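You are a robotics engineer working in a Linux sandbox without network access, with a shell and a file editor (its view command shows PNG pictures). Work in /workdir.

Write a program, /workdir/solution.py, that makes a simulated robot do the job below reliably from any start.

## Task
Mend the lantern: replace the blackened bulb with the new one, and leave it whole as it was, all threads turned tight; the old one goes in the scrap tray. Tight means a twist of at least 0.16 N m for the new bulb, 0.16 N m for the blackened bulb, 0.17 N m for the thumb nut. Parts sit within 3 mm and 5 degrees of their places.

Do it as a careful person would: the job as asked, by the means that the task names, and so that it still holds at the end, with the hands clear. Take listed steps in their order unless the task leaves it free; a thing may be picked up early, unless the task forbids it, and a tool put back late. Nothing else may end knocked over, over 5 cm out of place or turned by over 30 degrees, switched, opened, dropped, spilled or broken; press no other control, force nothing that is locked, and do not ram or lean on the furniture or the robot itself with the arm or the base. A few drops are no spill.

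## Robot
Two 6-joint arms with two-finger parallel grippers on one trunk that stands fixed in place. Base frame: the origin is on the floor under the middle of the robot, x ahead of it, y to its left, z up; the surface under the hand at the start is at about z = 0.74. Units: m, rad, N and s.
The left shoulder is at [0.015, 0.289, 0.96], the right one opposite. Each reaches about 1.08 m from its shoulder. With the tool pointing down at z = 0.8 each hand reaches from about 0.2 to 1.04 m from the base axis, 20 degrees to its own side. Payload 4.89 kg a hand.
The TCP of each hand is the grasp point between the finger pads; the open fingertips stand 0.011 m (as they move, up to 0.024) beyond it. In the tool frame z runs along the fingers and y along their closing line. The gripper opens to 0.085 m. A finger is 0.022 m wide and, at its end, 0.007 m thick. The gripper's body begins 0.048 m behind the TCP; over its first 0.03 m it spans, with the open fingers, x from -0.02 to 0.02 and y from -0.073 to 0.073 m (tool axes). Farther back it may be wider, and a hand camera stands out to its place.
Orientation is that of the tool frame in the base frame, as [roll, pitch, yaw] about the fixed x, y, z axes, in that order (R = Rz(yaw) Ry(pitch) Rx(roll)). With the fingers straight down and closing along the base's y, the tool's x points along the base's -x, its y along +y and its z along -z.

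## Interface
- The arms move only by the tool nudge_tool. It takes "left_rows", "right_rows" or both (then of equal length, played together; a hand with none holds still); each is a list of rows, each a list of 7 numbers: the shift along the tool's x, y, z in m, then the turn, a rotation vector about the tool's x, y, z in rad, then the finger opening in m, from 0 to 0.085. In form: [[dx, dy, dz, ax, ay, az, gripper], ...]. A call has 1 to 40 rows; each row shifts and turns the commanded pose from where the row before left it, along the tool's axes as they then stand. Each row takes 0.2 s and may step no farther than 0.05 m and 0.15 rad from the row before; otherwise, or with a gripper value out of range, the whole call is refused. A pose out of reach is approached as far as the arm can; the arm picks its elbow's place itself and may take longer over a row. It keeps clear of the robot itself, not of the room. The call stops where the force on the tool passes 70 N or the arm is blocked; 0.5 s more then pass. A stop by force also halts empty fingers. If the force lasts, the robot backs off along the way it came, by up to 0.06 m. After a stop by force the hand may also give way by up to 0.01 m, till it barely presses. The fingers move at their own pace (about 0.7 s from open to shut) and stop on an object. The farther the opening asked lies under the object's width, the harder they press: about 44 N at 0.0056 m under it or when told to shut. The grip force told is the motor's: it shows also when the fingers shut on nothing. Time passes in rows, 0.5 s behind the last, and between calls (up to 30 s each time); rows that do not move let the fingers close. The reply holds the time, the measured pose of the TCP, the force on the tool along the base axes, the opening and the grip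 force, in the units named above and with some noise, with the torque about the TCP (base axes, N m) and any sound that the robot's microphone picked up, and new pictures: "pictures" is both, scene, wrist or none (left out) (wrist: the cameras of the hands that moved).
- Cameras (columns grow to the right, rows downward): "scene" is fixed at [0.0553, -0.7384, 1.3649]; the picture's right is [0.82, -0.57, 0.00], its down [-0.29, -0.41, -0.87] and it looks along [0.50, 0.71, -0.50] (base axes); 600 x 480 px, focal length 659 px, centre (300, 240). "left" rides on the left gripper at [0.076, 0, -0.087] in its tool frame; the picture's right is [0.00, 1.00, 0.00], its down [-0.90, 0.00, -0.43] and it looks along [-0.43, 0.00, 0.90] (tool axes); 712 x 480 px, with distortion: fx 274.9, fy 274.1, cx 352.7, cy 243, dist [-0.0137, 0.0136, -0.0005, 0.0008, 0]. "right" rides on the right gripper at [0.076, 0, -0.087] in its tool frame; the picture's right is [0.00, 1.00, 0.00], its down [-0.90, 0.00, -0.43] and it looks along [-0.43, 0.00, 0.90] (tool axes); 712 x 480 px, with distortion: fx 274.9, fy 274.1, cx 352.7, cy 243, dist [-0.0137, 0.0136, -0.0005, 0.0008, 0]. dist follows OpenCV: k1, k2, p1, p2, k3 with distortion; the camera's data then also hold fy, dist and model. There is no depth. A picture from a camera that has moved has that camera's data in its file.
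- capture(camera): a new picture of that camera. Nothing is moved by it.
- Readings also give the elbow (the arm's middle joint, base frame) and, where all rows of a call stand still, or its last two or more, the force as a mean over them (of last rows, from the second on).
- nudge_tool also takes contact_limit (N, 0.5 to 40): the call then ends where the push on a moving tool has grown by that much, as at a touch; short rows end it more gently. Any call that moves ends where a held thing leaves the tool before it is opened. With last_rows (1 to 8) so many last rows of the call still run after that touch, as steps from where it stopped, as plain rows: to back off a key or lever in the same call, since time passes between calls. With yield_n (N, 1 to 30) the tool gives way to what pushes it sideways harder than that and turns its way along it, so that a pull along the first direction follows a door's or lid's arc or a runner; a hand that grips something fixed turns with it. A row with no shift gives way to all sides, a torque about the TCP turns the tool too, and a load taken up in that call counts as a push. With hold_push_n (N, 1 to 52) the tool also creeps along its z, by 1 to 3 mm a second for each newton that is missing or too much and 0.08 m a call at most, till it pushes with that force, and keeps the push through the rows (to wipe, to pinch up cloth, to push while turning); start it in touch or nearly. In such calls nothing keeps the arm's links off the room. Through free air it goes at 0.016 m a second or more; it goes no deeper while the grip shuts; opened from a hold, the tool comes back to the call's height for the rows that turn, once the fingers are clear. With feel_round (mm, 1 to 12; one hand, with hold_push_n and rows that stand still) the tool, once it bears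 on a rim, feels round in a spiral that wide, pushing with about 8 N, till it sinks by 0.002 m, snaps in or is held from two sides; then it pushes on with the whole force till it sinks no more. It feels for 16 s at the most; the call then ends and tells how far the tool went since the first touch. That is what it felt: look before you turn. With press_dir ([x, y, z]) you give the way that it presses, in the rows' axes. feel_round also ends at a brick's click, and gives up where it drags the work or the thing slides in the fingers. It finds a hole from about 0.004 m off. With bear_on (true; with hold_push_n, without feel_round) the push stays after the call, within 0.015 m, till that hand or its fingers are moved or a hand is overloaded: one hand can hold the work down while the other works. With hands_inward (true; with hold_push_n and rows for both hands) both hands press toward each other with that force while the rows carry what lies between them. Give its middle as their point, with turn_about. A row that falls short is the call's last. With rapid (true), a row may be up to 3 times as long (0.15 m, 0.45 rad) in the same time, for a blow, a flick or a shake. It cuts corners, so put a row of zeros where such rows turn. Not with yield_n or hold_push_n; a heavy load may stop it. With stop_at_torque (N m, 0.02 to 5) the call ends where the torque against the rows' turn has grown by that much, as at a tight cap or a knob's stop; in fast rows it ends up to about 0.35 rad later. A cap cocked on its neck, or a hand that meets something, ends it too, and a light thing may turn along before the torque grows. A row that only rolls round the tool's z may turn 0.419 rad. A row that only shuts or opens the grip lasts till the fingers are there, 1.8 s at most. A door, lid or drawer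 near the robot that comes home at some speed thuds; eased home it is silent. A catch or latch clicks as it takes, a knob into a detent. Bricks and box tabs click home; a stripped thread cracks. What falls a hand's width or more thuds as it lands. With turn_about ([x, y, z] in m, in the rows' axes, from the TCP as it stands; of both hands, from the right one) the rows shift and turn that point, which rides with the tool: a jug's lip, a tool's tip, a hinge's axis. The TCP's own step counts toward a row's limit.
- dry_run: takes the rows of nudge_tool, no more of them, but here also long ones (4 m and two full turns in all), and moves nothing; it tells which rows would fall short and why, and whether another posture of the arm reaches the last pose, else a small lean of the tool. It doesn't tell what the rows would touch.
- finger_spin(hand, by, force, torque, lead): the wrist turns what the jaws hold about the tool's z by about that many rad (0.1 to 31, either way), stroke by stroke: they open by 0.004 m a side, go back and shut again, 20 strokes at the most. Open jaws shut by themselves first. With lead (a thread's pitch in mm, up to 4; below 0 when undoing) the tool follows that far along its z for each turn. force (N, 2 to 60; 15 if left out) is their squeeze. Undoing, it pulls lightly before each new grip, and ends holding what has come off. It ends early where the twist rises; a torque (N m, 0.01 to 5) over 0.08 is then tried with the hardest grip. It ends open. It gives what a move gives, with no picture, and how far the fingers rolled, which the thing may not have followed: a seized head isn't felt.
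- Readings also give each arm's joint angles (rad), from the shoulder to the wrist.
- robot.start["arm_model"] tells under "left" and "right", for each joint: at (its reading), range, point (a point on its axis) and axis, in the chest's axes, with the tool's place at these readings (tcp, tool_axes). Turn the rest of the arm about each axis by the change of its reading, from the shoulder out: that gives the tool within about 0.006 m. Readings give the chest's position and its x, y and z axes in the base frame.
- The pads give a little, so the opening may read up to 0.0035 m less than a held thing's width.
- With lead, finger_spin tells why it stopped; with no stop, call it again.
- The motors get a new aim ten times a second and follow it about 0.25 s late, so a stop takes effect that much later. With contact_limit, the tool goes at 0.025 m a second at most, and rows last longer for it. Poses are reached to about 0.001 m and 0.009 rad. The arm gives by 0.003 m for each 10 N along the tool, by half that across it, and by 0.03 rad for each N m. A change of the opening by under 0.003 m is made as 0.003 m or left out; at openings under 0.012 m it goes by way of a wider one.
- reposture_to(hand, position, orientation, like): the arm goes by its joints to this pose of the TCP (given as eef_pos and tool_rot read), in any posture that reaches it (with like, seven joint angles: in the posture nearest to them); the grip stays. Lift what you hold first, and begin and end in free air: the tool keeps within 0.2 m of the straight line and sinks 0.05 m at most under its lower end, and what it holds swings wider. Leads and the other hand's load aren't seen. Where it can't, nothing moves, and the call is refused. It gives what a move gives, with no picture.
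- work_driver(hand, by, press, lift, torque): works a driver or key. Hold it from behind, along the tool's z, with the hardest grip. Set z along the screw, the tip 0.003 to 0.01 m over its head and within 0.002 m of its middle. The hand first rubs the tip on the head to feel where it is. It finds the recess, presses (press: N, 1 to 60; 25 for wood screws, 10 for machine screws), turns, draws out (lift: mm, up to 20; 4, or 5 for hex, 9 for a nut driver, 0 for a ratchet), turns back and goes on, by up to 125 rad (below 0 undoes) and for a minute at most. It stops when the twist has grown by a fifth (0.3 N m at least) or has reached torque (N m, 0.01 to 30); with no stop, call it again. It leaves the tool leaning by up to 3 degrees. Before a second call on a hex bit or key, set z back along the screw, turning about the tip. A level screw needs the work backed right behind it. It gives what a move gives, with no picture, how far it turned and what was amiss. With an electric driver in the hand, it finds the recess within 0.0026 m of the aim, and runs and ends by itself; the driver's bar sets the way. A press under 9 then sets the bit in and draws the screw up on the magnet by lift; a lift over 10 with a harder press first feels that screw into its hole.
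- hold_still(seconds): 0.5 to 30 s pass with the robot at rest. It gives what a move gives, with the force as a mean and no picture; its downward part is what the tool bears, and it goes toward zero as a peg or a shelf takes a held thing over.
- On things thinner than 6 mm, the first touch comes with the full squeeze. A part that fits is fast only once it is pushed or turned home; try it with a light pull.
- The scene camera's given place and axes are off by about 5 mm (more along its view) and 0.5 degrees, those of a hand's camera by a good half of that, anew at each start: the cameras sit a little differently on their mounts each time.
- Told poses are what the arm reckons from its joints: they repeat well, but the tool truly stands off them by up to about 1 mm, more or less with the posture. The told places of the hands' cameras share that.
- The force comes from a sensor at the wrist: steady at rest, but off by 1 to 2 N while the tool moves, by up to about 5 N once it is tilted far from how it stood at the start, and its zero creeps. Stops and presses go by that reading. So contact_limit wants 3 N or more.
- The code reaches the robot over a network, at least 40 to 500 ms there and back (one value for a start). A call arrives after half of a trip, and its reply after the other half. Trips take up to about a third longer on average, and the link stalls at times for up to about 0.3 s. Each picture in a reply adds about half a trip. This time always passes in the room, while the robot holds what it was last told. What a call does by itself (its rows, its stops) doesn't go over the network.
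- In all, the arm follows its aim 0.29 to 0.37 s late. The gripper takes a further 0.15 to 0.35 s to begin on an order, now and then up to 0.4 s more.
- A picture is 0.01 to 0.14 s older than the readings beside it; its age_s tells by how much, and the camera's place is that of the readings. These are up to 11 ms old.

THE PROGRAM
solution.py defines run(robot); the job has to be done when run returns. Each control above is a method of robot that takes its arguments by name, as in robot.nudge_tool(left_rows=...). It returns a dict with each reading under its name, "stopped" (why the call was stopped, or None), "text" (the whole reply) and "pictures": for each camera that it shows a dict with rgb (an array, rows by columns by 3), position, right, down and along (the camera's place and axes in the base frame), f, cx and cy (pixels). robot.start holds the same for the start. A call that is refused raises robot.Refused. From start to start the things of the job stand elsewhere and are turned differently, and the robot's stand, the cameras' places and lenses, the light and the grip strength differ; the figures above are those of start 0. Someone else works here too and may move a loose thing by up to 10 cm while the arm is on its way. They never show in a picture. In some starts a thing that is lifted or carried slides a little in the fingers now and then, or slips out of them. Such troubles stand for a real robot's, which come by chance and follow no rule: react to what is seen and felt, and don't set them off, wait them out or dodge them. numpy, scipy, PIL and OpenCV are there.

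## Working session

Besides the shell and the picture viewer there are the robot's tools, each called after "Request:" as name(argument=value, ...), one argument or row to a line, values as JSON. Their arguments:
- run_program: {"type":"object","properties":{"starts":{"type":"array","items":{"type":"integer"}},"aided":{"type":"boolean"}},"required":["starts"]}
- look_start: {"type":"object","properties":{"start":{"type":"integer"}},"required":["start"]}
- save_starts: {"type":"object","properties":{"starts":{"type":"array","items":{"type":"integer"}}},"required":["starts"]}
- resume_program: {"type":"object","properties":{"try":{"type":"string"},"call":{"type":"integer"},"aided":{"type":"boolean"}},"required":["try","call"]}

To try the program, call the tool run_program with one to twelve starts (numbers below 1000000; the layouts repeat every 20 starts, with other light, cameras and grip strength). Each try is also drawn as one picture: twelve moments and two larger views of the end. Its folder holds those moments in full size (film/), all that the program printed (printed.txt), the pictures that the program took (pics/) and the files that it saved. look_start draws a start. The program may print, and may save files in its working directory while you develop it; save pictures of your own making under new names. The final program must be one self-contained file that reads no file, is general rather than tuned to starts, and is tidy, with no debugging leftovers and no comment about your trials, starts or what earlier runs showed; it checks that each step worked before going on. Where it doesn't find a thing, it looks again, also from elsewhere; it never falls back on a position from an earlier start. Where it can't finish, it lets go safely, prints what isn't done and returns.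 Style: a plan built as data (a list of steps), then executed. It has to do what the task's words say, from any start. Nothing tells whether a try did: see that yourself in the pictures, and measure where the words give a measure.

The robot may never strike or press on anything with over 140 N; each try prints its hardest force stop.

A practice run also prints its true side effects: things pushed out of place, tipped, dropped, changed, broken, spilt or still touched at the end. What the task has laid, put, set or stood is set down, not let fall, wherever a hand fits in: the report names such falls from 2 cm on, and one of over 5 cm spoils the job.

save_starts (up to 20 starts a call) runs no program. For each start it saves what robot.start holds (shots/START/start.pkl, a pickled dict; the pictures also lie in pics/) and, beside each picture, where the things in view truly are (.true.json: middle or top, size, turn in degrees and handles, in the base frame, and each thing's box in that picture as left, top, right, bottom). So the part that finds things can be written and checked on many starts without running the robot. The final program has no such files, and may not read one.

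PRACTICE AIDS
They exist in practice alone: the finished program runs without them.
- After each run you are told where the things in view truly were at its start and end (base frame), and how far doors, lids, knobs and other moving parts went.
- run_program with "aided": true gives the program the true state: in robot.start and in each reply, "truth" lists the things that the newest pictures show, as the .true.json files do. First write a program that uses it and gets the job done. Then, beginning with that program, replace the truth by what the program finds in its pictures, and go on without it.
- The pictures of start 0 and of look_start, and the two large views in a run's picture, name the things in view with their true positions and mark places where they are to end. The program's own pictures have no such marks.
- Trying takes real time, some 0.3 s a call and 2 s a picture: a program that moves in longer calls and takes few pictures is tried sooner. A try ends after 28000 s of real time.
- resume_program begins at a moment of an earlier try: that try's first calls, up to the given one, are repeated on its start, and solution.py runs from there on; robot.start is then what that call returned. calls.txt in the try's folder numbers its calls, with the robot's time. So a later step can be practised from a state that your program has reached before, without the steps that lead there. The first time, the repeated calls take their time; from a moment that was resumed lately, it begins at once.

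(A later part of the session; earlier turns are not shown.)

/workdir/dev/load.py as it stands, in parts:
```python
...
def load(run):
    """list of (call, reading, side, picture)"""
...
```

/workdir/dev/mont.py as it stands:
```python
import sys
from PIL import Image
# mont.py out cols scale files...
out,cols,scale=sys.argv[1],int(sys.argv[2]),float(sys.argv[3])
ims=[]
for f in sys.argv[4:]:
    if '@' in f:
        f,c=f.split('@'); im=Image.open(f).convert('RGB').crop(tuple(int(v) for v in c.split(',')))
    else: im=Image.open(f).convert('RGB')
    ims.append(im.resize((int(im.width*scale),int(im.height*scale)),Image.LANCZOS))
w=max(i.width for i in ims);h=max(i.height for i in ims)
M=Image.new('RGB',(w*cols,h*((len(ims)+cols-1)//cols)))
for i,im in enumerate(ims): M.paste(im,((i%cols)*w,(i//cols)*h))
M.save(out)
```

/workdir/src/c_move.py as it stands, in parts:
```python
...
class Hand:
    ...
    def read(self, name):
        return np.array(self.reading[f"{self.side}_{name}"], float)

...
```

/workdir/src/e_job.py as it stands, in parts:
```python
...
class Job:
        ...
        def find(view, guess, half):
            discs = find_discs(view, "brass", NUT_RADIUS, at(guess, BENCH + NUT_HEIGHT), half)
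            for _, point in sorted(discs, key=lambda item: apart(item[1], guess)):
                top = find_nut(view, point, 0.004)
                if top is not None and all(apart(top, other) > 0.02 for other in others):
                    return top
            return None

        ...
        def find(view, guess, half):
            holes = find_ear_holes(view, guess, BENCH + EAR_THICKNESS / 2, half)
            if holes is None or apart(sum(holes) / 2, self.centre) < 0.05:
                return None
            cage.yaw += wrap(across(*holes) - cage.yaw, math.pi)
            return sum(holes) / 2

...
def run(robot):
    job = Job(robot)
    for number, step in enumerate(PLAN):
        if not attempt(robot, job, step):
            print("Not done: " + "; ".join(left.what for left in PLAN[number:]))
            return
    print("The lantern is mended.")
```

```bash
cd /workdir && n=$(grep -n "STEP screw the right nut on" runs/015_start78/log.txt | head -1 | cut -d: -f1); tail -n +$n runs/015_start78/log.txt | cut -c1-190 | sed 's/ nud / /; s/ F[-0-9.,]* M[-0-9.,]*//' | head -90
```

```text
# STEP screw the right nut on
450 t904  562.6,52.1,927.4 y-1.57 w0.0335 g0.0 
451 t907  466.6,-110.2,980.3 y-0.00 w0.0335 g0.0 
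452 t908  466.5,-109.9,980.1 y-0.00 w0.0335 g0.0 
453 t910  431.2,-111.7,928.9 y-0.00 w0.0403 g0.1 
454 t912  430.4,-111.2,793.6 y-0.00 w0.0403 g0.0 
455 t913  430.4,-111.3,793.8 y-0.00 w0.0403 g0.1 
456 t915  430.6,-110.8,927.5 y-0.00 w0.0403 g0.1 
457 t916  431.2,-111.5,928.5 y0.01 w0.0403 g0.0 
458 t917  430.7,-110.8,796.1 y-0.00 w0.0403 g0.1 
459 t919 contact=6 430.9,-110.6,766.2 y-0.00 w0.0403 g0.1 
460 t920  430.7,-110.6,767.3 y0.01 w0.0403 g0.2 
461 t922  430.9,-112.2,766.4 y-0.00 w0.0403 g0.0 
462 t922  430.8,-110.6,766.3 y-0.00 w0.0403 g0.1 
463 t924  430.9,-110.6,766.3 y-0.00 w0.0239 g42.8  n(431,-111,747,-147,1)
464 t925  430.9,-110.6,766.3 y-0.00 w0.0239 g42.8 
# held nut [-0.0126 -0.1728 12.4992]
465 t927  429.4,-110.0,928.4 y-0.00 w0.0 g29.4 STOP the held thing left the tool; the comman n(487,-94,747,-14,179)
# TROUBLE stopped in row 5 (right hand): the held thing left the tool; the commanded pose is now the measured one
466 t928  429.5,-110.0,928.1 y-0.00 w0.0 g30.5  n(487,-94,747,-14,180)
467 t929  429.5,-110.0,928.0 y-0.00 w0.0 g30.1 
468 t931  429.5,-110.0,928.0 y-0.00 w0.0099 g0.0 
469 t933 contact=15 429.2,-110.2,958.0 y-0.00 w0.0099 g0.1 
470 t934  429.0,-110.2,957.9 y-0.00 w0.0099 g0.0 
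# STEP screw the right nut on
471 t936  639.4,-71.3,959.8 y-0.00 w0.0099 g0.1 
472 t937  639.6,-71.4,959.6 y-0.00 w0.0099 g0.0 
473 t939  466.6,-111.9,981.1 y0.01 w0.0099 g0.1 
474 t940  467.1,-111.9,981.0 y0.01 w0.0099 g0.1 
475 t941  561.4,-93.9,960.2 y-0.00 w0.0099 g0.1 
476 t942  561.4,-94.0,960.0 y-0.00 w0.0099 g0.0 
477 t946  487.2,-93.7,927.7 y-1.57 w0.04 g0.0 
478 t948  486.2,-93.5,794.1 y-1.57 w0.04 g0.1 
479 t949  486.1,-93.6,794.4 y-1.57 w0.04 g0.0 
480 t950  485.5,-93.8,927.4 y-1.57 w0.04 g0.0 
481 t951  487.7,-93.4,928.3 y-1.58 w0.04 g0.0 
482 t953  487.3,-94.2,796.0 y-1.57 w0.04 g0.0 
483 t955 contact=6 487.6,-92.7,766.4 y-1.57 w0.04 g0.0 
484 t956  486.7,-93.2,766.8 y-1.58 w0.04 g0.1 
485 t957  487.4,-94.0,766.4 y-1.57 w0.04 g0.0 
486 t958  486.7,-93.3,766.8 y-1.57 w0.04 g0.1 
487 t960  486.6,-93.3,766.7 y-1.57 w0.0239 g42.8  n(487,-94,747,-15,180)
488 t961  486.6,-93.3,766.7 y-1.57 w0.0239 g42.4 
# held nut [-0.1501 -0.0453 12.4996]
489 t963  487.5,-93.6,928.1 y-1.57 w0.0239 g42.5  n(488,-94,908,-15,180)
490 t969  563.5,-72.3,928.2 y2.20 w0.0237 g42.6  n(563,-72,905,-162,179) SLIP[-0.8  0.3 19.7]->[-0.6  0.1 23.2],tilt180->179
491 t970  563.4,-71.1,829.1 y2.19 w0.0237 g42.7  n(563,-71,806,-162,179)
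492 t972  563.3,-71.2,829.4 y2.19 w0.0237 g42.5 
# held nut [ 2.3223 -0.0712 12.5003]
# TROUBLE the nut slid in the fingers
493 t973  563.3,-71.3,829.3 y2.19 w0.0237 g42.6 
494 t974  563.3,-71.3,829.4 y2.19 w0.0237 g43.0 
495 t976 contact=12 563.3,-71.5,849.0 y2.19 w0.0237 g42.6  n(563,-71,826,-162,179)
496 t977  563.2,-71.6,928.7 y2.19 w0.0237 g42.8  n(563,-71,906,-162,179)
497 t983  486.4,-92.7,928.1 y-1.57 w0.0237 g42.4  n(486,-93,905,-18,179)
498 t985  487.4,-92.7,791.4 y-1.57 w0.0237 g42.7  n(487,-93,768,-18,180)
499 t987 contact=4 486.3,-93.5,769.7 y-1.57 w0.0237 g42.8 STOP the force on the tool changed by as much n(486,-94,747,-18,180)
500 t988  486.3,-93.5,769.7 y-1.57 w0.0395 g0.0 
501 t989  486.0,-93.4,819.9 y-1.57 w0.0395 g0.0 
502 t991  486.2,-93.4,819.9 y-1.57 w0.0489 g0.1 
503 t993 contact=15 486.2,-93.4,849.9 y-1.57 w0.0489 g0.1 
504 t994  487.2,-93.7,927.7 y-1.57 w0.0489 g0.0 
# STEP screw the right nut on
505 t997  522.8,-93.1,980.9 y-0.00 w0.0489 g0.1 
506 t998  522.7,-93.1,980.9 y-0.01 w0.0489 g0.0 
507 t1002  485.8,-93.9,928.5 y-1.57 w0.0395 g0.2 
508 t1003  484.7,-93.3,793.6 y-1.57 w0.0395 g0.0 
509 t1004  484.8,-93.3,793.5 y-1.57 w0.0395 g0.0 
510 t1006  485.2,-92.9,928.4 y-1.57 w0.0395 g0.0 
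511 t1007  485.9,-93.6,928.3 y-1.57 w0.0395 g0.1 
512 t1009  485.8,-93.9,795.4 y-1.57 w0.0395 g0.1 
513 t1011 contact=6 485.6,-93.8,766.8 y-1.57 w0.0395 g0.1 
514 t1012  486.4,-93.3,766.9 y-1.57 w0.0395 g0.1 
515 t1013  485.6,-94.1,766.1 y-1.57 w0.0395 g0.1 
516 t1014  486.3,-93.4,766.9 y-1.57 w0.0395 g0.0 
517 t1016  486.3,-93.3,766.9 y-1.57 w0.0237 g43.0  n(486,-93,747,-18,180)
518 t1017  486.4,-93.3,766.9 y-1.57 w0.0237 g42.8 
# held nut [ 0.2642 -0.1069 12.5001]
519 t1018  485.7,-94.0,927.4 y-1.57 w0.0237 g42.9  n(485,-94,908,-18,180)
520 t1025  563.3,-71.6,927.2 y2.20 w0.0237 g42.7  n(563,-71,907,-162,180)
521 t1026  563.0,-71.9,829.3 y2.20 w0.0237 g42.2  n(563,-72,809,-162,180)
522 t1027  562.9,-72.0,829.5 y2.20 w0.0237 g42.9  n(563,-72,810,-162,180)
# held nut [ 0.2902 -0.1021 12.5014]
523 t1028  562.9,-70.3,822.9 y2.20 w0.0237 g42.6  n(563,-70,803,-162,180)
524 t1029  562.8,-72.1,822.4 y2.20 w0.0237 g43.2  n(563,-72,803,-162,180)
525 t1030  562.8,-72.0,822.4 y2.20 w0.0237 g43.0  n(563,-72,802,-162,180)
526 t1032 contact=5 562.8,-72.0,802.3 y2.20 w0.0237 g42.8  n(563,-72,782,-162,180)
# inserted [-0.0704 -0.3769  0.8   ]
527 t1035 stop_at=0.2 turn_ab=[0.0, -0.0, 0.0] 562.9,-71.3,802.0 y0.94 w0.0237 g43.0  n(563,-71,782,126,180)
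528 t1036  563.3,-72.1,803.7 y0.94 w0.0237 g42.7  n(563,-72,784,126,180)
```

```bash
cd /workdir && for s in 66 74 60; do echo == $s; awk '/STEP screw the new bulb in/{f=1} /STEP put the cage on/{f=0} f' runs/015_start$s/log.txt | grep -v '^# tighten' | awk '/inserted/{g=1} g' | cut -c1-190 | sed 's/ nud / /; s/turn_ab=[^]]*]//' | awk '{a[NR]=$0} END{for(i=1;i<=NR;i++) if(i<16||i>NR-10) print a[i]; else if(i==16) print "..." NR}'; done
```

```text
== 66
# inserted [0.1548 0.1758 9.2388]
264 t618 stop_at=0.2  612.9,39.8,836.4 y-1.20 F0.2,4.7,3.4 M0.1,-0.05,0.02 w0.0437 g38.6  N(613,40,815,-141,0)
265 t619  612.9,39.8,836.4 y-1.20 F2.2,4.0,-2.5 M0.01,-0.02,0.03 w0.0437 g38.5 
# start_thread 0.0074 0.0 True
266 t622  612.5,39.1,835.6 y1.21 F-0.4,-0.1,0.6 M-0.01,-0.04,0.01 w0.0581 g0.1 
267 t628 stop_at=0.28 612.8,40.3,836.0 y-1.20 F-4.3,7.0,4.9 M-0.1,-0.04,0.05 w0.0449 g38.4  N(613,40,813,81,0)
268 t631  613.4,38.1,835.2 y1.20 F-0.3,-0.1,0.4 M0.02,-0.03,0.0 w0.0581 g0.1 
269 t638 stop_at=0.28 613.0,39.3,833.9 y-1.21 F0.2,0.2,4.2 M-0.19,0.29,0.05 w0.0437 g38.4  N(613,40,812,-57,0)
270 t641  613.4,39.3,833.3 y1.21 F0.4,-0.3,0.0 M0.05,0.06,0.02 w0.0581 g0.1 
271 t647 stop_at=0.28 613.2,39.6,833.0 y-1.20 F0.1,0.0,3.3 M0.05,0.0,0.03 w0.0445 g38.0  N(613,40,811,166,0)
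272 t650  613.1,39.6,832.1 y1.20 F-0.1,-0.2,0.6 M0.04,-0.01,0.01 w0.0581 g0.0 
273 t656 stop_at=0.28 613.4,39.0,831.3 y-1.20 F1.7,-2.8,0.6 M-0.1,-0.2,0.04 w0.0445 g38.5  N(613,40,809,28,0)
274 t659  613.0,39.4,830.5 y1.21 F-0.3,-0.1,0.6 M0.01,-0.02,0.01 w0.0577 g0.0 
275 t662 stop_at=0.13 613.2,39.3,831.1 y0.19 F-0.1,-0.5,1.5 M0.04,-0.03,-0.03 w0.0441 g38.8 STOP the torque grew by the amount asked; the N(613,40,809,-29,0)
276 t664  613.3,39.3,831.0 y0.11 F-0.2,0.0,0.7 M-0.02,-0.01,0.06 w0.0441 g39.0  N(613,40,809,-34,0)
...43
295 t698  613.4,38.8,827.6 y1.17 F0.0,0.3,0.3 M-0.04,0.03,0.02 w0.0581 g0.1  N(613,40,807,177,0)
296 t700 stop_at=0.13 613.2,39.5,829.9 y1.20 F-0.4,-0.4,0.3 M0.02,-0.04,0.02 w0.0437 g38.1 
297 t701  613.4,39.7,829.8 y1.16 F-0.3,-0.1,1.0 M0.01,0.0,1.54 w0.0441 g38.6  N(613,40,807,176,0)
298 t703  613.4,39.8,829.8 y1.13 F-0.7,-0.6,0.8 M0.05,-0.07,1.27 w0.0445 g38.3 
299 t704  613.4,39.8,829.8 y1.09 F0.0,0.2,0.4 M-0.04,0.03,0.01 w0.0585 g0.0  N(613,40,807,177,0)
# tight -0.0006 0.02 0.01
300 t706  613.4,40.0,927.5 y1.09 F-0.2,-0.1,0.0 M0.01,-0.01,0.01 w0.0585 g0.1 
301 t709  689.4,39.0,960.0 y-0.01 F-0.4,-0.3,0.5 M0.03,-0.04,0.0 w0.0585 g0.1 
302 t710  689.3,39.0,960.1 y-0.00 F-0.4,-0.2,0.5 M0.01,-0.05,-0.02 w0.0585 g0.0 
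# socket 1.2115157 1.134631
== 74
# inserted [0.2051 0.0188 9.4995]
294 t590 stop_at=0.2  663.4,-60.2,836.8 y-1.20 F-2.6,-2.3,3.8 M-0.12,-0.12,0.06 w0.0444 g32.7  N(663,-60,815,176,0)
295 t591  663.4,-60.2,836.8 y-1.20 F-1.3,-1.6,-2.7 M-0.12,-0.17,0.03 w0.0444 g33.0 
# start_thread 0.0078 0.0 True
296 t594  663.8,-59.7,837.0 y1.20 F-0.4,0.6,0.5 M-0.1,-0.05,0.0 w0.058 g0.0 
297 t599 stop_at=0.28 663.3,-60.2,835.2 y-1.20 F2.3,-0.8,2.1 M-0.16,0.0,0.03 w0.0436 g33.0  N(663,-60,813,39,0)
298 t602  662.8,-59.7,834.7 y1.20 F-0.6,0.5,0.6 M-0.09,-0.11,0.0 w0.058 g0.1  N(663,-60,813,38,0)
299 t608 stop_at=0.28 663.2,-59.7,833.8 y-1.20 F-0.3,0.5,3.1 M-0.12,-0.04,0.01 w0.0448 g32.8  N(663,-60,812,-99,0)
300 t610  663.2,-60.3,833.3 y1.20 F-0.6,0.5,0.3 M-0.09,-0.07,-0.01 w0.058 g0.1 
301 t615 stop_at=0.28 663.4,-60.8,833.2 y-1.21 F0.3,-3.7,3.7 M-0.04,-0.13,0.04 w0.0436 g32.9  N(663,-60,811,123,0)
302 t618  663.0,-59.3,832.3 y1.20 F-0.6,0.5,0.5 M-0.09,-0.08,-0.01 w0.058 g0.1 
303 t624 stop_at=0.28 663.3,-59.9,831.1 y-1.19 F-0.9,0.0,3.5 M-0.06,-0.1,0.04 w0.0444 g32.3  N(663,-60,809,-14,0)
304 t627  662.9,-60.4,830.5 y1.20 F-0.7,0.5,0.1 M-0.09,-0.09,0.0 w0.058 g0.0 
305 t632 stop_at=0.13 663.2,-60.4,830.1 y-1.20 F-2.2,-2.2,4.2 M-0.26,0.06,0.0 w0.0444 g32.7  N(663,-60,808,-152,0)
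306 t635  663.6,-59.2,829.3 y1.20 F-0.4,0.5,0.5 M-0.08,-0.05,-0.02 w0.058 g0.1 
307 t639 stop_at=0.13 663.3,-60.0,829.0 y-0.09 F-0.6,0.4,0.8 M-0.08,-0.11,-0.11 w0.044 g32.8 STOP the torque grew by the amount asked; the N(663,-60,807,134,0)
308 t640  663.3,-60.0,829.0 y-0.12 F-0.4,0.0,0.4 M-0.14,-0.12,1.27 w0.044 g32.9 
309 t641  663.3,-60.0,828.9 y-0.15 F-0.4,-0.3,0.3 M-0.07,-0.09,1.23 w0.0444 g32.5 
310 t643  663.3,-60.0,828.9 y-0.19 F-0.5,0.6,0.6 M-0.09,-0.06,-0.01 w0.0576 g0.2 
# tight -0.0 -0.02 -0.01
311 t644  663.5,-60.4,928.1 y-0.19 F-1.2,0.9,-0.1 M-0.17,-0.14,-0.04 w0.0576 g0.1 
312 t646  739.5,-59.3,960.1 y-0.00 F-1.3,0.8,0.5 M-0.1,-0.16,-0.02 w0.0576 g0.1 
313 t646  739.5,-59.5,959.6 y-0.00 F-1.3,0.9,0.4 M-0.13,-0.16,-0.03 w0.0576 g0.1 
# socket 1.108378 1.0529975
== 60
# inserted [-0.5229 -0.5195 10.4835]
294 t568 stop_at=0.2  563.9,-60.7,837.5 y-1.20 F-6.6,-6.5,6.4 M-0.08,-0.01,0.04 w0.0437 g39.0  N(563,-60,815,-142,0)
295 t569  563.9,-60.6,837.6 y-1.20 F-4.8,-5.7,-0.7 M0.19,-0.24,0.04 w0.0437 g38.7 
# start_thread 0.0085 0.0001 True
296 t572  564.8,-58.8,837.6 y1.20 F-0.1,-0.2,1.0 M0.05,-0.03,0.0 w0.0581 g0.0  N(563,-60,815,-143,0)
297 t578 stop_at=0.28 563.4,-59.6,835.1 y-1.20 F-1.3,-1.3,3.8 M0.35,-0.26,0.04 w0.0449 g39.4  N(563,-60,813,80,0)
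298 t580  563.3,-59.7,834.1 y1.21 F-0.1,1.5,0.3 M-0.15,-0.04,-0.02 w0.0581 g0.1 
299 t586 stop_at=0.28 563.6,-59.9,834.3 y-1.20 F-0.9,-0.3,3.8 M0.2,-0.26,0.02 w0.0441 g39.7  N(563,-60,812,-58,0)
300 t588  563.8,-59.7,833.8 y1.20 F0.1,0.2,0.3 M-0.02,0.0,-0.01 w0.0585 g0.0 
301 t593 stop_at=0.28 563.5,-60.2,832.4 y-1.21 F-0.5,-0.2,3.7 M0.01,-0.07,0.05 w0.0445 g39.9  N(563,-60,811,164,0)
302 t596  563.7,-60.2,832.3 y1.20 F-0.5,1.1,0.1 M-0.12,-0.08,0.0 w0.0589 g0.0 
303 t602 stop_at=0.28 563.7,-60.1,831.5 y-1.20 F0.0,0.3,3.5 M-0.09,-0.01,0.04 w0.0445 g39.6  N(563,-60,809,26,0)
304 t605  564.0,-59.4,830.5 y1.21 F-0.6,1.1,0.8 M-0.12,-0.1,0.0 w0.0581 g0.1 
305 t611 stop_at=0.13 563.5,-60.1,830.3 y-1.20 F-0.1,0.5,1.1 M-0.02,-0.12,0.01 w0.0437 g39.8 STOP the torque grew by the amount asked; the N(563,-60,808,-111,0)
306 t613  563.4,-60.1,830.3 y1.20 F0.7,-0.2,0.1 M0.07,0.07,0.01 w0.0581 g0.0 
...42
324 t630  563.4,-60.0,829.2 y0.03 F-0.1,-0.1,-0.3 M0.02,-0.06,0.28 w0.0449 g39.9  N(563,-60,807,-178,0)
325 t631  563.4,-60.0,829.2 y0.01 F-0.1,-0.1,0.6 M0.02,-0.03,0.29 w0.0449 g39.9  N(563,-60,807,-180,0)
326 t632  563.4,-60.0,829.2 y-0.02 F0.2,0.5,0.4 M-0.05,0.0,0.3 w0.0449 g39.6  N(563,-60,807,179,0)
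327 t633  563.4,-60.0,829.2 y-0.05 F0.3,0.6,0.6 M-0.05,0.01,0.3 w0.0449 g40.1  N(563,-60,807,177,0)
328 t635  563.4,-60.0,829.2 y-0.06 F0.2,0.6,0.6 M-0.05,0.01,0.0 w0.0581 g0.0 
# tight 0.0 0.01 0.0
329 t636  563.7,-59.8,928.2 y-0.06 F-0.1,0.9,-0.1 M-0.08,0.0,-0.01 w0.0581 g0.0 
330 t637  639.4,-59.0,959.6 y0.00 F0.3,0.1,0.0 M0.01,0.04,-0.02 w0.0581 g0.1 
331 t638  639.8,-59.5,959.9 y0.00 F0.2,0.4,-0.7 M-0.02,0.04,-0.03 w0.0581 g0.1 
# socket 1.0717252 1.0313423
```

```bash
cd /workdir && awk '$1>=528' runs/015_start78/log.txt | grep -v '^#' | cut -c1-190 | sed 's/ nud / /' | head -16; grep -B12 -A22 "heard: thud" runs/015_start78/log.txt | head -36 | cut -c1-170 | sed 's/ nud / /; s/ F[-0-9.,]* M[-0-9.,]*//'; grep -B6 -A3 "left the tool" runs/015_start62/log.txt | cut -c1-170 | sed 's/ nud / /; s/ F[-0-9.,]* M[-0-9.,]*//'
```

```text
528 t1036  563.3,-72.1,803.7 y0.94 F0.0,0.4,0.3 M-0.06,-0.01,-0.01 w0.0237 g42.7  n(563,-72,784,126,180)
529 t1039  563.4,-71.9,801.8 y2.20 F0.6,0.7,0.7 M-0.05,0.08,-0.02 w0.0328 g0.0  n(563,-72,782,126,180)
530 t1040  562.7,-71.2,808.8 y2.19 F-1.2,-0.4,5.8 M-0.06,0.08,-0.03 w0.012 g42.7 
531 t1043 stop_at=0.2 turn_ab=[0.0, -0.0, -0.0] 563.3,-71.0,808.8 y0.94 F1.8,1.4,5.5 M0.01,-0.08,-0.02 w0.012 g42.9  n(562,-72,782,54,180)
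532 t1044  563.2,-71.2,808.8 y0.94 F4.0,2.3,-0.8 M0.0,-0.03,-0.04 w0.012 g42.3 
533 t1047  562.9,-71.4,807.0 y2.20 F0.5,0.4,0.9 M-0.01,0.07,-0.02 w0.0328 g0.1 
534 t1050 stop_at=0.28 563.2,-72.0,808.7 y0.94 F0.0,0.3,3.4 M-0.04,0.05,-0.02 w0.0112 g42.7  n(564,-71,782,-16,180)
535 t1051  563.2,-72.0,808.7 y0.94 F-0.1,0.2,4.0 M-0.08,0.06,-0.03 w0.0112 g43.3 
536 t1052  563.2,-72.0,808.7 y0.94 F-0.6,-0.3,4.0 M0.01,-0.02,-0.03 w0.0112 g42.8 
537 t1054  563.1,-72.0,808.3 y0.95 F0.5,0.3,3.1 M-0.08,0.12,-0.03 w0.02 g0.2  n(563,-71,782,-20,180)
538 t1056 contact=15 563.0,-72.0,837.6 y0.95 F0.5,0.7,0.7 M-0.08,0.05,-0.03 w0.02 g0.0 
539 t1057  563.3,-71.9,927.3 y0.95 F0.6,0.4,0.2 M-0.04,0.08,-0.02 w0.02 g0.0 
540 t1059  639.2,-73.0,960.0 y-0.00 F0.2,0.6,0.3 M-0.07,0.03,-0.02 w0.02 g0.0 
541 t1060  639.0,-72.8,960.0 y-0.00 F-0.2,0.9,0.8 M-0.11,-0.03,-0.02 w0.02 g0.1 
542 t1064  564.0,-71.7,928.5 y2.20 F0.5,0.5,1.0 M-0.04,0.06,-0.03 w0.0333 g0.2 
543 t1066  562.9,-71.6,837.5 y2.20 F0.4,0.9,1.2 M-0.12,0.04,-0.01 w0.0333 g0.0 
83 t184  562.9,52.6,805.1 y-0.94 w0.0239 g42.5  n(563,52,787,51,0)
84 t186  562.9,52.5,805.6 y-2.20 w0.0328 g0.0 
85 t189  563.1,52.2,806.1 y-0.94 w0.0239 g42.8  n(563,52,788,123,0)
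86 t191  563.3,52.2,806.0 y-2.20 w0.0328 g0.0 
87 t194  563.7,51.7,806.3 y-0.94 w0.0239 g43.1  n(563,52,788,-165,0)
88 t196  562.9,52.5,805.6 y-2.20 w0.0328 g0.1 
89 t199  563.0,52.2,806.0 y-0.94 w0.0239 g42.8  n(563,52,788,-94,0)
90 t201  562.8,52.0,805.8 y-2.19 w0.0328 g0.1 
91 t203  563.0,52.3,808.1 y-0.94 w0.0239 g43.1  n(563,52,790,-22,0)
92 t204 contact=5 563.3,52.4,812.2 y-0.94 w0.0239 g42.6  n(563,52,794,-22,0)
# off 0.0062
93 t206 contact=10 562.8,51.9,831.6 y-0.94 w0.0239 g43.0  n(563,52,814,-22,0)
94 t208  562.7,51.6,927.8 y-0.94 w0.0 g34.7 STOP the held thing left the tool; the comman heard: thud n(648,93,755,-139,122)
# TROUBLE stopped in row 3 (right hand): the held thing left the tool; the commanded pose is now the measured one
95 t209  562.7,51.6,927.7 y-0.94 w0.0 g34.3  n(671,106,747,-44,0)
96 t210  562.7,51.6,927.7 y-0.94 w0.0 g34.1 
97 t211  562.7,51.6,927.7 y-0.94 w0.0099 g0.1 
98 t213 contact=15 562.5,51.5,957.8 y-0.94 w0.0099 g0.1 
99 t214  562.5,51.6,957.7 y-0.94 w0.0099 g0.1 
# STEP take the left nut off
100 t217  638.7,52.4,960.3 y-0.00 w0.0099 g0.1 
101 t218  638.5,52.3,960.2 y-0.00 w0.0099 g0.0 
102 t220  462.8,86.2,979.5 y-0.00 w0.0099 g0.0 
103 t221  463.3,86.1,979.6 y-0.00 w0.0099 g0.1 
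104 t222  479.7,-10.4,979.9 y0.00 w0.0099 g0.1 
105 t224  479.6,-9.9,979.9 y-0.00 w0.0099 g0.0 
106 t226  657.9,-78.9,960.6 y-0.00 w0.0099 g0.1 
107 t226  658.4,-78.4,960.4 y-0.00 w0.0099 g0.1 
108 t229  547.8,149.5,980.7 y-0.00 w0.0099 g0.1 
109 t230  548.0,149.4,980.8 y0.00 w0.0099 g0.0 
110 t233  549.3,-169.8,979.8 y-0.00 w0.0099 g0.1 
111 t234  549.6,-169.4,979.7 y0.00 w0.0099 g0.0 
112 t236  398.5,149.8,979.5 y0.00 w0.0099 g0.0 
113 t238  398.9,149.3,979.7 y0.00 w0.0099 g0.1 
114 t240  399.3,-170.5,981.1 y0.00 w0.0099 g0.0 
317 t599  538.0,-15.8,891.5 y0.01 w0.0447 g0.1 
318 t601 contact=6 538.6,-16.8,860.9 y0.01 w0.0447 g0.1 
319 t602  538.6,-16.8,861.0 y-0.00 w0.0447 g0.3 
320 t603  539.5,-16.2,860.9 y0.00 w0.0447 g0.1 
321 t604  538.1,-15.8,861.1 y0.01 w0.0447 g0.1 
322 t606  538.1,-15.8,861.1 y0.00 w0.0221 g43.8 
323 t607  538.8,-16.0,981.7 y0.00 w0.0 g32.5 STOP the held thing left the tool; the comman C(530,-11,794,-107,0)
# TROUBLE stopped in row 3 (left hand): the held thing left the tool; the commanded pose is now the measured one
324 t608  538.9,-16.1,981.8 y0.00 w0.0 g32.7  C(530,-10,794,-107,0)
325 t608  538.9,-16.1,981.7 y0.00 w0.0 g32.9 
326 t610  538.9,-16.1,981.7 y0.00 w0.0099 g0.0 
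```

```bash
cd /workdir && p(){ awk -v a=$2 -v b=$3 '$1>=a && $1<=b' runs/015_start$1/log.txt | grep -v '^#' | cut -c1-190 | sed 's/ nud / /; s/STOP the torque[^N]*/STOP /; s/ t[0-9]* / /'; }; p 66 276 299 | awk '{print $1,$3,$5,$6,$8}' | tr '\n' '|'; echo; echo; p 60 305 328 | sed 's/stop_at=0.13//' | awk '{print $1,$3,$5,$6,$8}' | tr '\n' '|'; echo;echo;  for s in 62 67 75 78; do awk '/STEP screw the new bulb in/{f=1} /^# tight /{if(f)exit} f' runs/015_start$s/log.txt | grep -v '^#' | tail -7 | sed 's/stop_at=0.13//; s/STOP the torque[^N]*//' | awk '{print $1,$4,$5,$7,$8,$10}' | tr '\n' '|'; echo; done
```

```text
276 y0.11 M-0.02,-0.01,0.06 w0.0441 N(613,40,809,-34,0)|277 y0.03 M-0.01,0.01,0.03 w0.0441 N(613,40,809,-38,0)|278 y-0.05 M-0.02,0.02,0.06 w0.0441 N(613,40,809,-43,0)|279 y-0.13 M0.01,0.03,0.07 w0.0441 N(613,40,809,-48,0)|280 y-0.21 M-0.01,0.03,0.05 w0.0441 N(613,40,809,-52,0)|281 y-0.29 M-0.02,0.02,0.04 w0.0441 N(613,40,808,-57,0)|282 y-0.36 M-0.04,0.05,0.06 w0.0441 N(613,40,808,-61,0)|283 y-0.45 M0.04,0.05,0.04 w0.0441 N(613,40,808,-66,0)|284 y-0.53 M0.04,-0.09,0.01 w0.0441 N(613,40,808,-70,0)|285 y-0.61 M-0.02,0.01,0.05 w0.0441 N(613,40,808,-75,0)|286 y-0.69 M0.07,0.02,0.02 w0.0441 N(613,40,808,-80,0)|287 y-0.77 M0.23,-0.3,0.01 w0.0441 N(613,40,808,-84,0)|288 y-0.84 M0.22,-0.31,-0.02 w0.0441 N(613,40,808,-89,0)|289 y-0.93 M0.12,-0.27,0.04 w0.0441 N(613,40,808,-94,0)|290 y-1.01 M0.01,-0.06,0.05 w0.0441 N(613,40,808,-98,0)|291 y-1.09 M0.0,0.03,0.06 w0.0441 N(613,40,808,-103,0)|292 y-1.16 M-0.02,0.0,0.05 w0.0441 N(613,40,808,-107,0)|293 y1.19 M-0.05,-0.08,0.02 w0.0585 N(613,40,808,-108,0)|294 613.5,39.0,828.2 F-0.6,-0.9,0.9 M0.04,-0.02,0.95 g39.0|295 y1.17 M-0.04,0.03,0.02 w0.0581 N(613,40,807,177,0)|296 613.2,39.5,829.9 F-0.4,-0.4,0.3 M0.02,-0.04,0.02 g38.1|297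 y1.16 M0.01,0.0,1.54 w0.0441 N(613,40,807,176,0)|298 y1.13 M0.05,-0.07,1.27 w0.0445 |299 y1.09 M-0.04,0.03,0.01 w0.0585 N(613,40,807,177,0)|

305 y-1.20 M-0.02,-0.12,0.01 w0.0437 STOP|306 y1.20 M0.07,0.07,0.01 w0.0581 |307 y1.20 M0.04,-0.06,0.01 w0.0449 STOP|308 y1.12 M-0.02,-0.1,0.05 w0.0449 N(563,-60,808,-116,0)|309 y1.04 M0.07,-0.05,0.03 w0.0449 N(563,-60,808,-121,0)|310 y0.96 M0.01,0.01,0.04 w0.0449 N(563,-60,808,-125,0)|311 y0.88 M-0.03,-0.07,0.03 w0.0449 N(563,-60,808,-130,0)|312 y0.80 M-0.05,-0.03,0.03 w0.0449 N(563,-60,808,-134,0)|313 y0.72 M0.01,-0.02,0.05 w0.0449 N(563,-60,808,-139,0)|314 y0.64 M-0.03,-0.03,0.05 w0.0449 N(563,-60,808,-143,0)|315 y0.56 M0.0,0.01,0.04 w0.0449 N(563,-60,808,-148,0)|316 y0.48 M-0.16,-0.09,0.03 w0.0449 N(563,-60,808,-153,0)|317 y0.40 M-0.04,-0.01,0.05 w0.0449 N(563,-60,807,-157,0)|318 y0.32 M-0.02,-0.09,0.1 w0.0449 N(563,-60,807,-162,0)|319 y0.25 M-0.07,-0.09,0.16 w0.0449 N(563,-60,807,-166,0)|320 y0.17 M0.02,-0.03,0.2 w0.0449 N(563,-60,807,-171,0)|321 y0.11 M-0.05,0.03,0.24 w0.0449 N(563,-60,807,-174,0)|322 y0.08 M0.0,-0.06,0.27 w0.0449 N(563,-60,807,-176,0)|323 y0.05 M0.03,-0.1,0.28 w0.0449 N(563,-60,807,-177,0)|324 y0.03 M0.02,-0.06,0.28 w0.0449 N(563,-60,807,-178,0)|325 y0.01 M0.02,-0.03,0.29 w0.0449 N(563,-60,807,-180,0)|326 y-0.02 M-0.05,0.0,0.3 w0.0449 N(563,-60,807,179,0)|327 y-0.05 M-0.05,0.01,0.3 w0.0449 N(563,-60,807,177,0)|328 y-0.06 M-0.05,0.01,0.0 w0.0581 |

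304 663.2,39.5,831.1 y1.20 M0.0,-0.01,0.04 w0.058 |305 662.6,40.8,828.6 y-1.18 M0.01,-0.09,0.46 w0.0439 N(663,40,807,153,0)|306 662.5,40.6,828.5 y1.19 M0.01,0.0,0.05 w0.058 |307 662.8,39.5,828.7 y1.20 M0.01,0.02,0.24 w0.0445 |308 662.9,39.7,828.7 y1.18 M-0.05,0.01,1.25 w0.0445 |309 662.9,39.8,828.6 y1.15 M-0.04,0.03,1.17 w0.0447 |310 662.9,39.8,828.7 y1.12 M-0.02,-0.01,0.06 w0.058 |
286 563.2,90.2,829.2 y1.20 M-0.02,0.15,-0.02 w0.058 |287 563.4,89.6,828.5 y-1.16 M0.02,0.14,1.31 w0.0437 N(563,90,807,131,0)|288 563.5,89.2,827.5 y1.16 M0.04,0.15,-0.03 w0.058 |289 563.4,90.3,829.7 y1.20 M-0.02,0.17,-0.02 w0.0449 |290 563.5,90.4,829.7 y1.15 M0.08,0.15,0.86 w0.0444 |291 563.6,90.5,829.8 y1.12 M0.0,0.09,0.8 w0.0444 |292 563.6,90.4,829.8 y1.09 M-0.02,0.13,-0.03 w0.0576 |
300 612.9,-60.0,832.6 y1.20 M-0.04,-0.03,-0.03 w0.058 |301 613.2,-59.7,828.2 y-1.17 M-0.06,-0.05,0.9 w0.0448 N(613,-60,807,115,0)|302 613.2,-59.9,826.8 y1.17 M0.02,-0.02,-0.02 w0.058 |303 613.1,-59.7,829.5 y1.20 M-0.05,0.0,-0.04 w0.0436 |304 613.3,-59.4,829.4 y1.16 M-0.04,-0.07,1.3 w0.0436 |305 613.3,-59.3,829.4 y1.14 M-0.01,-0.07,1.48 w0.044 |306 613.3,-59.3,829.4 y1.09 M-0.06,0.0,-0.02 w0.0584 |
321 563.2,-10.2,831.9 y1.20 M0.0,0.03,-0.05 w0.0577 |322 563.2,-9.7,828.5 y-1.17 M0.01,0.06,1.01 w0.0445 N(563,-10,807,121,0)|323 562.8,-9.7,827.3 y1.17 M0.01,0.13,-0.05 w0.0585 N(563,-10,807,122,0)|324 563.0,-10.0,828.4 y1.20 M-0.01,0.06,-0.03 w0.0445 |325 563.2,-9.7,828.4 y1.17 M-0.05,0.08,1.55 w0.0445 N(563,-10,807,121,0)|326 563.3,-9.5,828.4 y1.14 M0.01,0.09,1.5 w0.0445 |327 563.3,-9.5,828.4 y1.10 M0.05,0.12,-0.03 w0.058 N(563,-10,807,122,0)|
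```

```bash
cd /workdir && grep -h "^29[34] " runs/015_start66/log.txt; grep -h "^30[3-7] " runs/015_start62/log.txt;  grep -h "^28[5-8] " runs/015_start67/log.txt; grep -h "^\(299\|30[0-2]\) " runs/015_start75/log.txt; sed -n '287,288p' runs/015_start67/calls.txt | cut -c1-600; python - <<E
import re,glob
for f in sorted(glob.glob('runs/01[35]_*/log.txt')):
    t=open(f).read(); a=t.find('STEP screw the new bulb in'); b=t.find('# tight ',a)
    L=[l for l in t[a:b].split('\n') if l and l[0]!='#']
    N=[(re.findall(r'N\(([^)]*)\)',l) or [None])[0] for l in L]; N=[n.split(',') for n in N if n]
    i=[k for k,n in enumerate(N) if int(n[2])<=817 and int(n[2])>800][0]
    yaw=[int(n[3]) for n in N[i:]]
    tot=sum((y0-y1+30)%360-30 for y0,y1 in zip(yaw,yaw[1:]))
    tw=re.findall(r'# tighten (\S+)',t[a:b])
    print(f[5:16],N[i][2],yaw[0],yaw[-1],tot,re.findall(r'start_thread (\S+)',t[a:b]),re.findall(r'inserted.* (\S+?) *\]',t[a:b]),tw[-2:])
E
```

```text
293 t689 nud  613.1,39.6,831.4 y1.19 F-0.8,0.4,0.4 M-0.05,-0.08,0.02 w0.0585 g0.0  N(613,40,808,-108,0)
294 t695 nud stop_at=0.13 613.5,39.0,828.2 y-1.17 F-0.6,-0.9,0.9 M0.04,-0.02,0.95 w0.0449 g39.0  N(613,40,807,176,0)
303 t573 nud  663.0,40.2,829.6 y-1.20 F-0.7,0.3,-2.8 M-0.02,-0.05,0.09 w0.0447 g43.2  N(663,40,808,-133,0)
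304 t576 nud  663.2,39.5,831.1 y1.20 F0.0,-0.1,0.7 M0.0,-0.01,0.04 w0.058 g0.1 
305 t581 nud stop_at=0.13 662.6,40.8,828.6 y-1.18 F-0.2,0.0,1.4 M0.01,-0.09,0.46 w0.0439 g42.0  N(663,40,807,153,0)
306 t584 nud  662.5,40.6,828.5 y1.19 F0.0,-0.2,0.6 M0.01,0.0,0.05 w0.058 g0.1 
307 t586 nud stop_at=0.13 662.8,39.5,828.7 y1.20 F0.1,-0.1,0.7 M0.01,0.02,0.24 w0.0445 g43.3 
285 t578 nud stop_at=0.13 563.2,90.3,829.7 y-1.20 F0.7,-0.3,3.7 M0.1,0.13,0.04 w0.0444 g33.5  N(563,90,808,-154,0)
286 t581 nud  563.2,90.2,829.2 y1.20 F1.0,0.1,0.6 M-0.02,0.15,-0.02 w0.058 g0.1 
287 t586 nud stop_at=0.13 563.4,89.6,828.5 y-1.16 F0.1,-1.2,1.1 M0.02,0.14,1.31 w0.0437 g33.6  N(563,90,807,131,0)
288 t588 nud  563.5,89.2,827.5 y1.16 F0.9,-0.2,1.1 M0.04,0.15,-0.03 w0.058 g0.2 
299 t646 nud  613.2,-59.5,830.2 y-1.17 F-0.6,0.7,-1.7 M0.06,-0.17,0.0 w0.0436 g36.5  N(613,-60,808,-170,0)
300 t648 nud  612.9,-60.0,832.6 y1.20 F-0.4,0.2,1.3 M-0.04,-0.03,-0.03 w0.058 g0.1 
301 t655 nud stop_at=0.13 613.2,-59.7,828.2 y-1.17 F-1.0,-0.3,4.7 M-0.06,-0.05,0.9 w0.0448 g36.7  N(613,-60,807,115,0)
302 t657 nud  613.2,-59.9,826.8 y1.17 F-0.3,-0.1,1.0 M0.02,-0.02,-0.02 w0.058 g0.0 
287 585.7 s nudge_tool
288 588.3 s nudge_tool
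013_start44 816 -66 118 896 ['0.0117'] ['8.9604'] ['0.29', '0.29']
013_start45 816 -66 121 893 ['0.008'] ['9.7825'] ['0.28', '0.29']
013_start48 816 -36 152 892 ['0.008'] ['9.36'] ['0.28', '0.3']
013_start49 816 -42 141 897 ['0.0079'] ['9.3162'] ['0.3', '0.3']
013_start50 816 -35 152 893 ['0.0078'] ['9.4234'] ['0.28', '0.28']
013_start51 816 -65 115 900 ['0.008'] ['9.7569'] ['0.29', '0.29']
015_start60 816 -5 177 898 ['0.0085'] ['10.4835'] ['0.29', '0.29']
015_start62 816 -27 153 900 ['0.008'] ['8.84'] ['1.2', '1.12']
015_start63 816 -11 173 896 ['0.0077'] ['10.036'] ['0.31', '0.32']
015_start66 816 -4 177 899 ['0.0074'] ['9.2388'] ['1.52', '1.25']
015_start67 816 -49 131 900 ['0.0081'] ['9.1987'] ['0.89', '0.83']
015_start72 816 -14 169 897 ['0.0086'] ['10.2215'] ['0.3', '0.29']
015_start73 816 -60 125 895 ['0.0074'] ['8.9219'] ['0.3', '0.31']
015_start74 816 -46 134 900 ['0.0078'] ['9.4995'] ['1.29', '1.25']
015_start75 816 -65 115 900 ['0.0078'] ['10.3588'] ['1.32', '1.5']
015_start76 816 -66 117 897 ['0.0083'] ['10.78'] ['0.3', '0.3']
015_start77 816 -42 138 900 ['0.0079'] ['9.3809'] ['0.3', '0.31']
015_start78 816 -58 122 900 ['0.0087'] ['9.5789'] ['1.6', '1.55']
```

```bash
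cd /workdir && grep -B8 -A8 "TROUBLE" runs/015_start63/log.txt | cut -c1-170 | sed 's/ nud / /; s/ F[-0-9.,]* M[-0-9.,]*//'; for d in runs/01[35]_*; do echo -n "${d:5} "; grep -o ' [TH]([^)]*)' $d/log.txt | sort -u | tr '\n' ' '; echo; done; grep -B8 -A3 "left the tool" runs/013_*/log.txt | cut -c15-190 | sed 's/ nud / /; s/ F[-0-9.,]* M[-0-9.,]*//'
```

```text
# nut on [ -0.0307  -0.0666 -12.5   ]
# STEP screw the right nut on
425 t808  613.0,2.3,928.5 y-1.57 w0.0329 g0.2 
426 t812  513.2,-165.8,979.5 y-0.00 w0.0329 g0.0 
427 t813  513.3,-165.7,979.6 y-0.00 w0.0329 g0.2 
428 t814  477.5,-166.3,928.1 y-0.00 w0.0396 g0.0 
429 t816  476.6,-165.7,794.2 y0.01 w0.0396 g0.0  n(432,-136,747,-149,0)
430 t817  476.8,-165.7,794.4 y0.01 w0.0396 g0.0  n(408,-120,747,-149,0)
# TROUBLE the nut is not where it was
431 t818  476.8,-165.7,794.4 y0.01 w0.0396 g0.2 
432 t819  476.8,-165.7,794.4 y0.01 w0.0396 g0.1 
433 t820  476.8,-165.7,794.4 y0.01 w0.0488 g0.0 
434 t822 contact=15 476.7,-166.2,824.0 y0.01 w0.0488 g0.0 
435 t824  477.1,-166.4,928.7 y0.01 w0.0488 g0.0 
# STEP screw the right nut on
436 t825  513.9,-166.2,979.5 y-0.00 w0.0488 g0.0 
437 t826  513.8,-166.1,979.3 y-0.00 w0.0488 g0.1 
013_start44  H(434,18,750,-103,0)  T(578,-130,757,-90,0) 
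013_start45  H(479,141,750,-125,0)  T(578,-80,757,-90,0) 
013_start48  H(500,44,750,-70,0)  T(628,-80,757,-90,0) 
013_start49  H(452,65,750,-96,0)  T(578,-130,757,-90,0) 
013_start50  H(488,100,750,-103,0)  T(650,-113,757,91,0) 
013_start51  H(493,105,750,-119,0)  T(578,-130,757,-90,0) 
015_start60  H(401,-39,750,-73,0)  T(528,-230,757,-90,0) 
015_start62  H(565,140,750,-95,0)  T(648,-106,757,-96,0) 
015_start63  H(484,-2,750,-80,0)  T(578,-230,757,-90,0) 
015_start66  H(481,75,750,-57,0)  T(578,-130,757,-90,0) 
015_start67  H(459,68,750,-102,0)  T(600,-62,757,100,0) 
015_start72  H(508,4,750,-83,0)  T(628,-180,757,-90,0) 
015_start73  H(381,20,750,-99,0)  T(528,-130,757,-90,0) 
015_start74  H(529,-18,750,-100,0)  T(628,-230,757,-90,0) 
015_start75  H(461,-146,750,-103,0)  T(578,-230,757,-90,0) 
015_start76  H(430,-16,750,-120,0)  T(528,-230,757,-90,0) 
015_start77  H(480,177,750,-111,0)  T(578,-80,757,-90,0) 
015_start78  H(456,-7,750,-111,0)  T(528,-180,757,-90,0) 
44/log.txt-86 t183  612.2,102.4,806.2 y-2.19 w0.0328 g0.0 
44/log.txt-87 t185  612.3,101.6,805.7 y-0.94 w0.024 g37.9  n(613,102,788,-164,0)
44/log.txt-88 t187  611.6,102.4,805.4 y-2.20 w0.0328 g0.1 
44/log.txt-89 t189  612.9,101.3,805.6 y-0.94 w0.024 g37.7  n(613,102,788,-92,0)
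44/log.txt-90 t192  612.4,101.7,805.7 y-2.20 w0.0328 g0.1  n(613,102,788,-91,0)
44/log.txt-91 t194  612.1,101.8,807.8 y-0.94 w0.024 g37.8  n(613,102,790,-20,0)
44/log.txt-92 t195 contact=5 612.2,101.8,811.8 y-0.94 w0.024 g37.8  n(613,102,794,-20,0)
44/log.txt-# off 0.0062
44/log.txt:93 t196 contact=10 612.3,101.8,831.3 y-0.94 w0.0 g30.5 STOP the held thing left the tool; the comman n(613,102,788,-18,0) SLIP[-0.
44/log.txt:# TROUBLE stopped in row 1 (left hand): the held thing left the tool; the commanded pose is now the measured one
44/log.txt-94 t197  612.2,101.9,831.5 y-0.94 w0.0 g30.5 
44/log.txt-95 t198  612.2,101.9,831.5 y-0.94 w0.0 g30.8 
44/log.txt-96 t200  612.2,101.9,831.5 y-0.94 w0.01 g0.1 
```

```bash
cd /workdir && python - <<E
exec(open('dev/load.py').read())
fs=[]
for s,pat in ((60,'TROUBLE'),(72,'TROUBLE'),(76,'TROUBLE'),(63,'TROUBLE')):
    L=open(f'runs/015_start{s}/log.txt').read().split('\n'); i=[k for k,l in enumerate(L) if 'TROUBLE' in l][0]
    n=int([l for l in L[:i] if l[0]!='#'][-1].split()[0])
    fs.append([p['file'] for m,r,side,p in load(f'015_start{s}') if m==n][0])
import subprocess
def f(s,n): return glob.glob(f'runs/014_start{s}/pics/{n}_[lr]*.png')[0]
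fs+=[f(21,346),f(21,371),f(23,290),f(23,351),f(23,326)]
subprocess.run(['python','dev/mont.py','dev/v.png','3','0.8']+fs)
E
```

```text
(no output)
```

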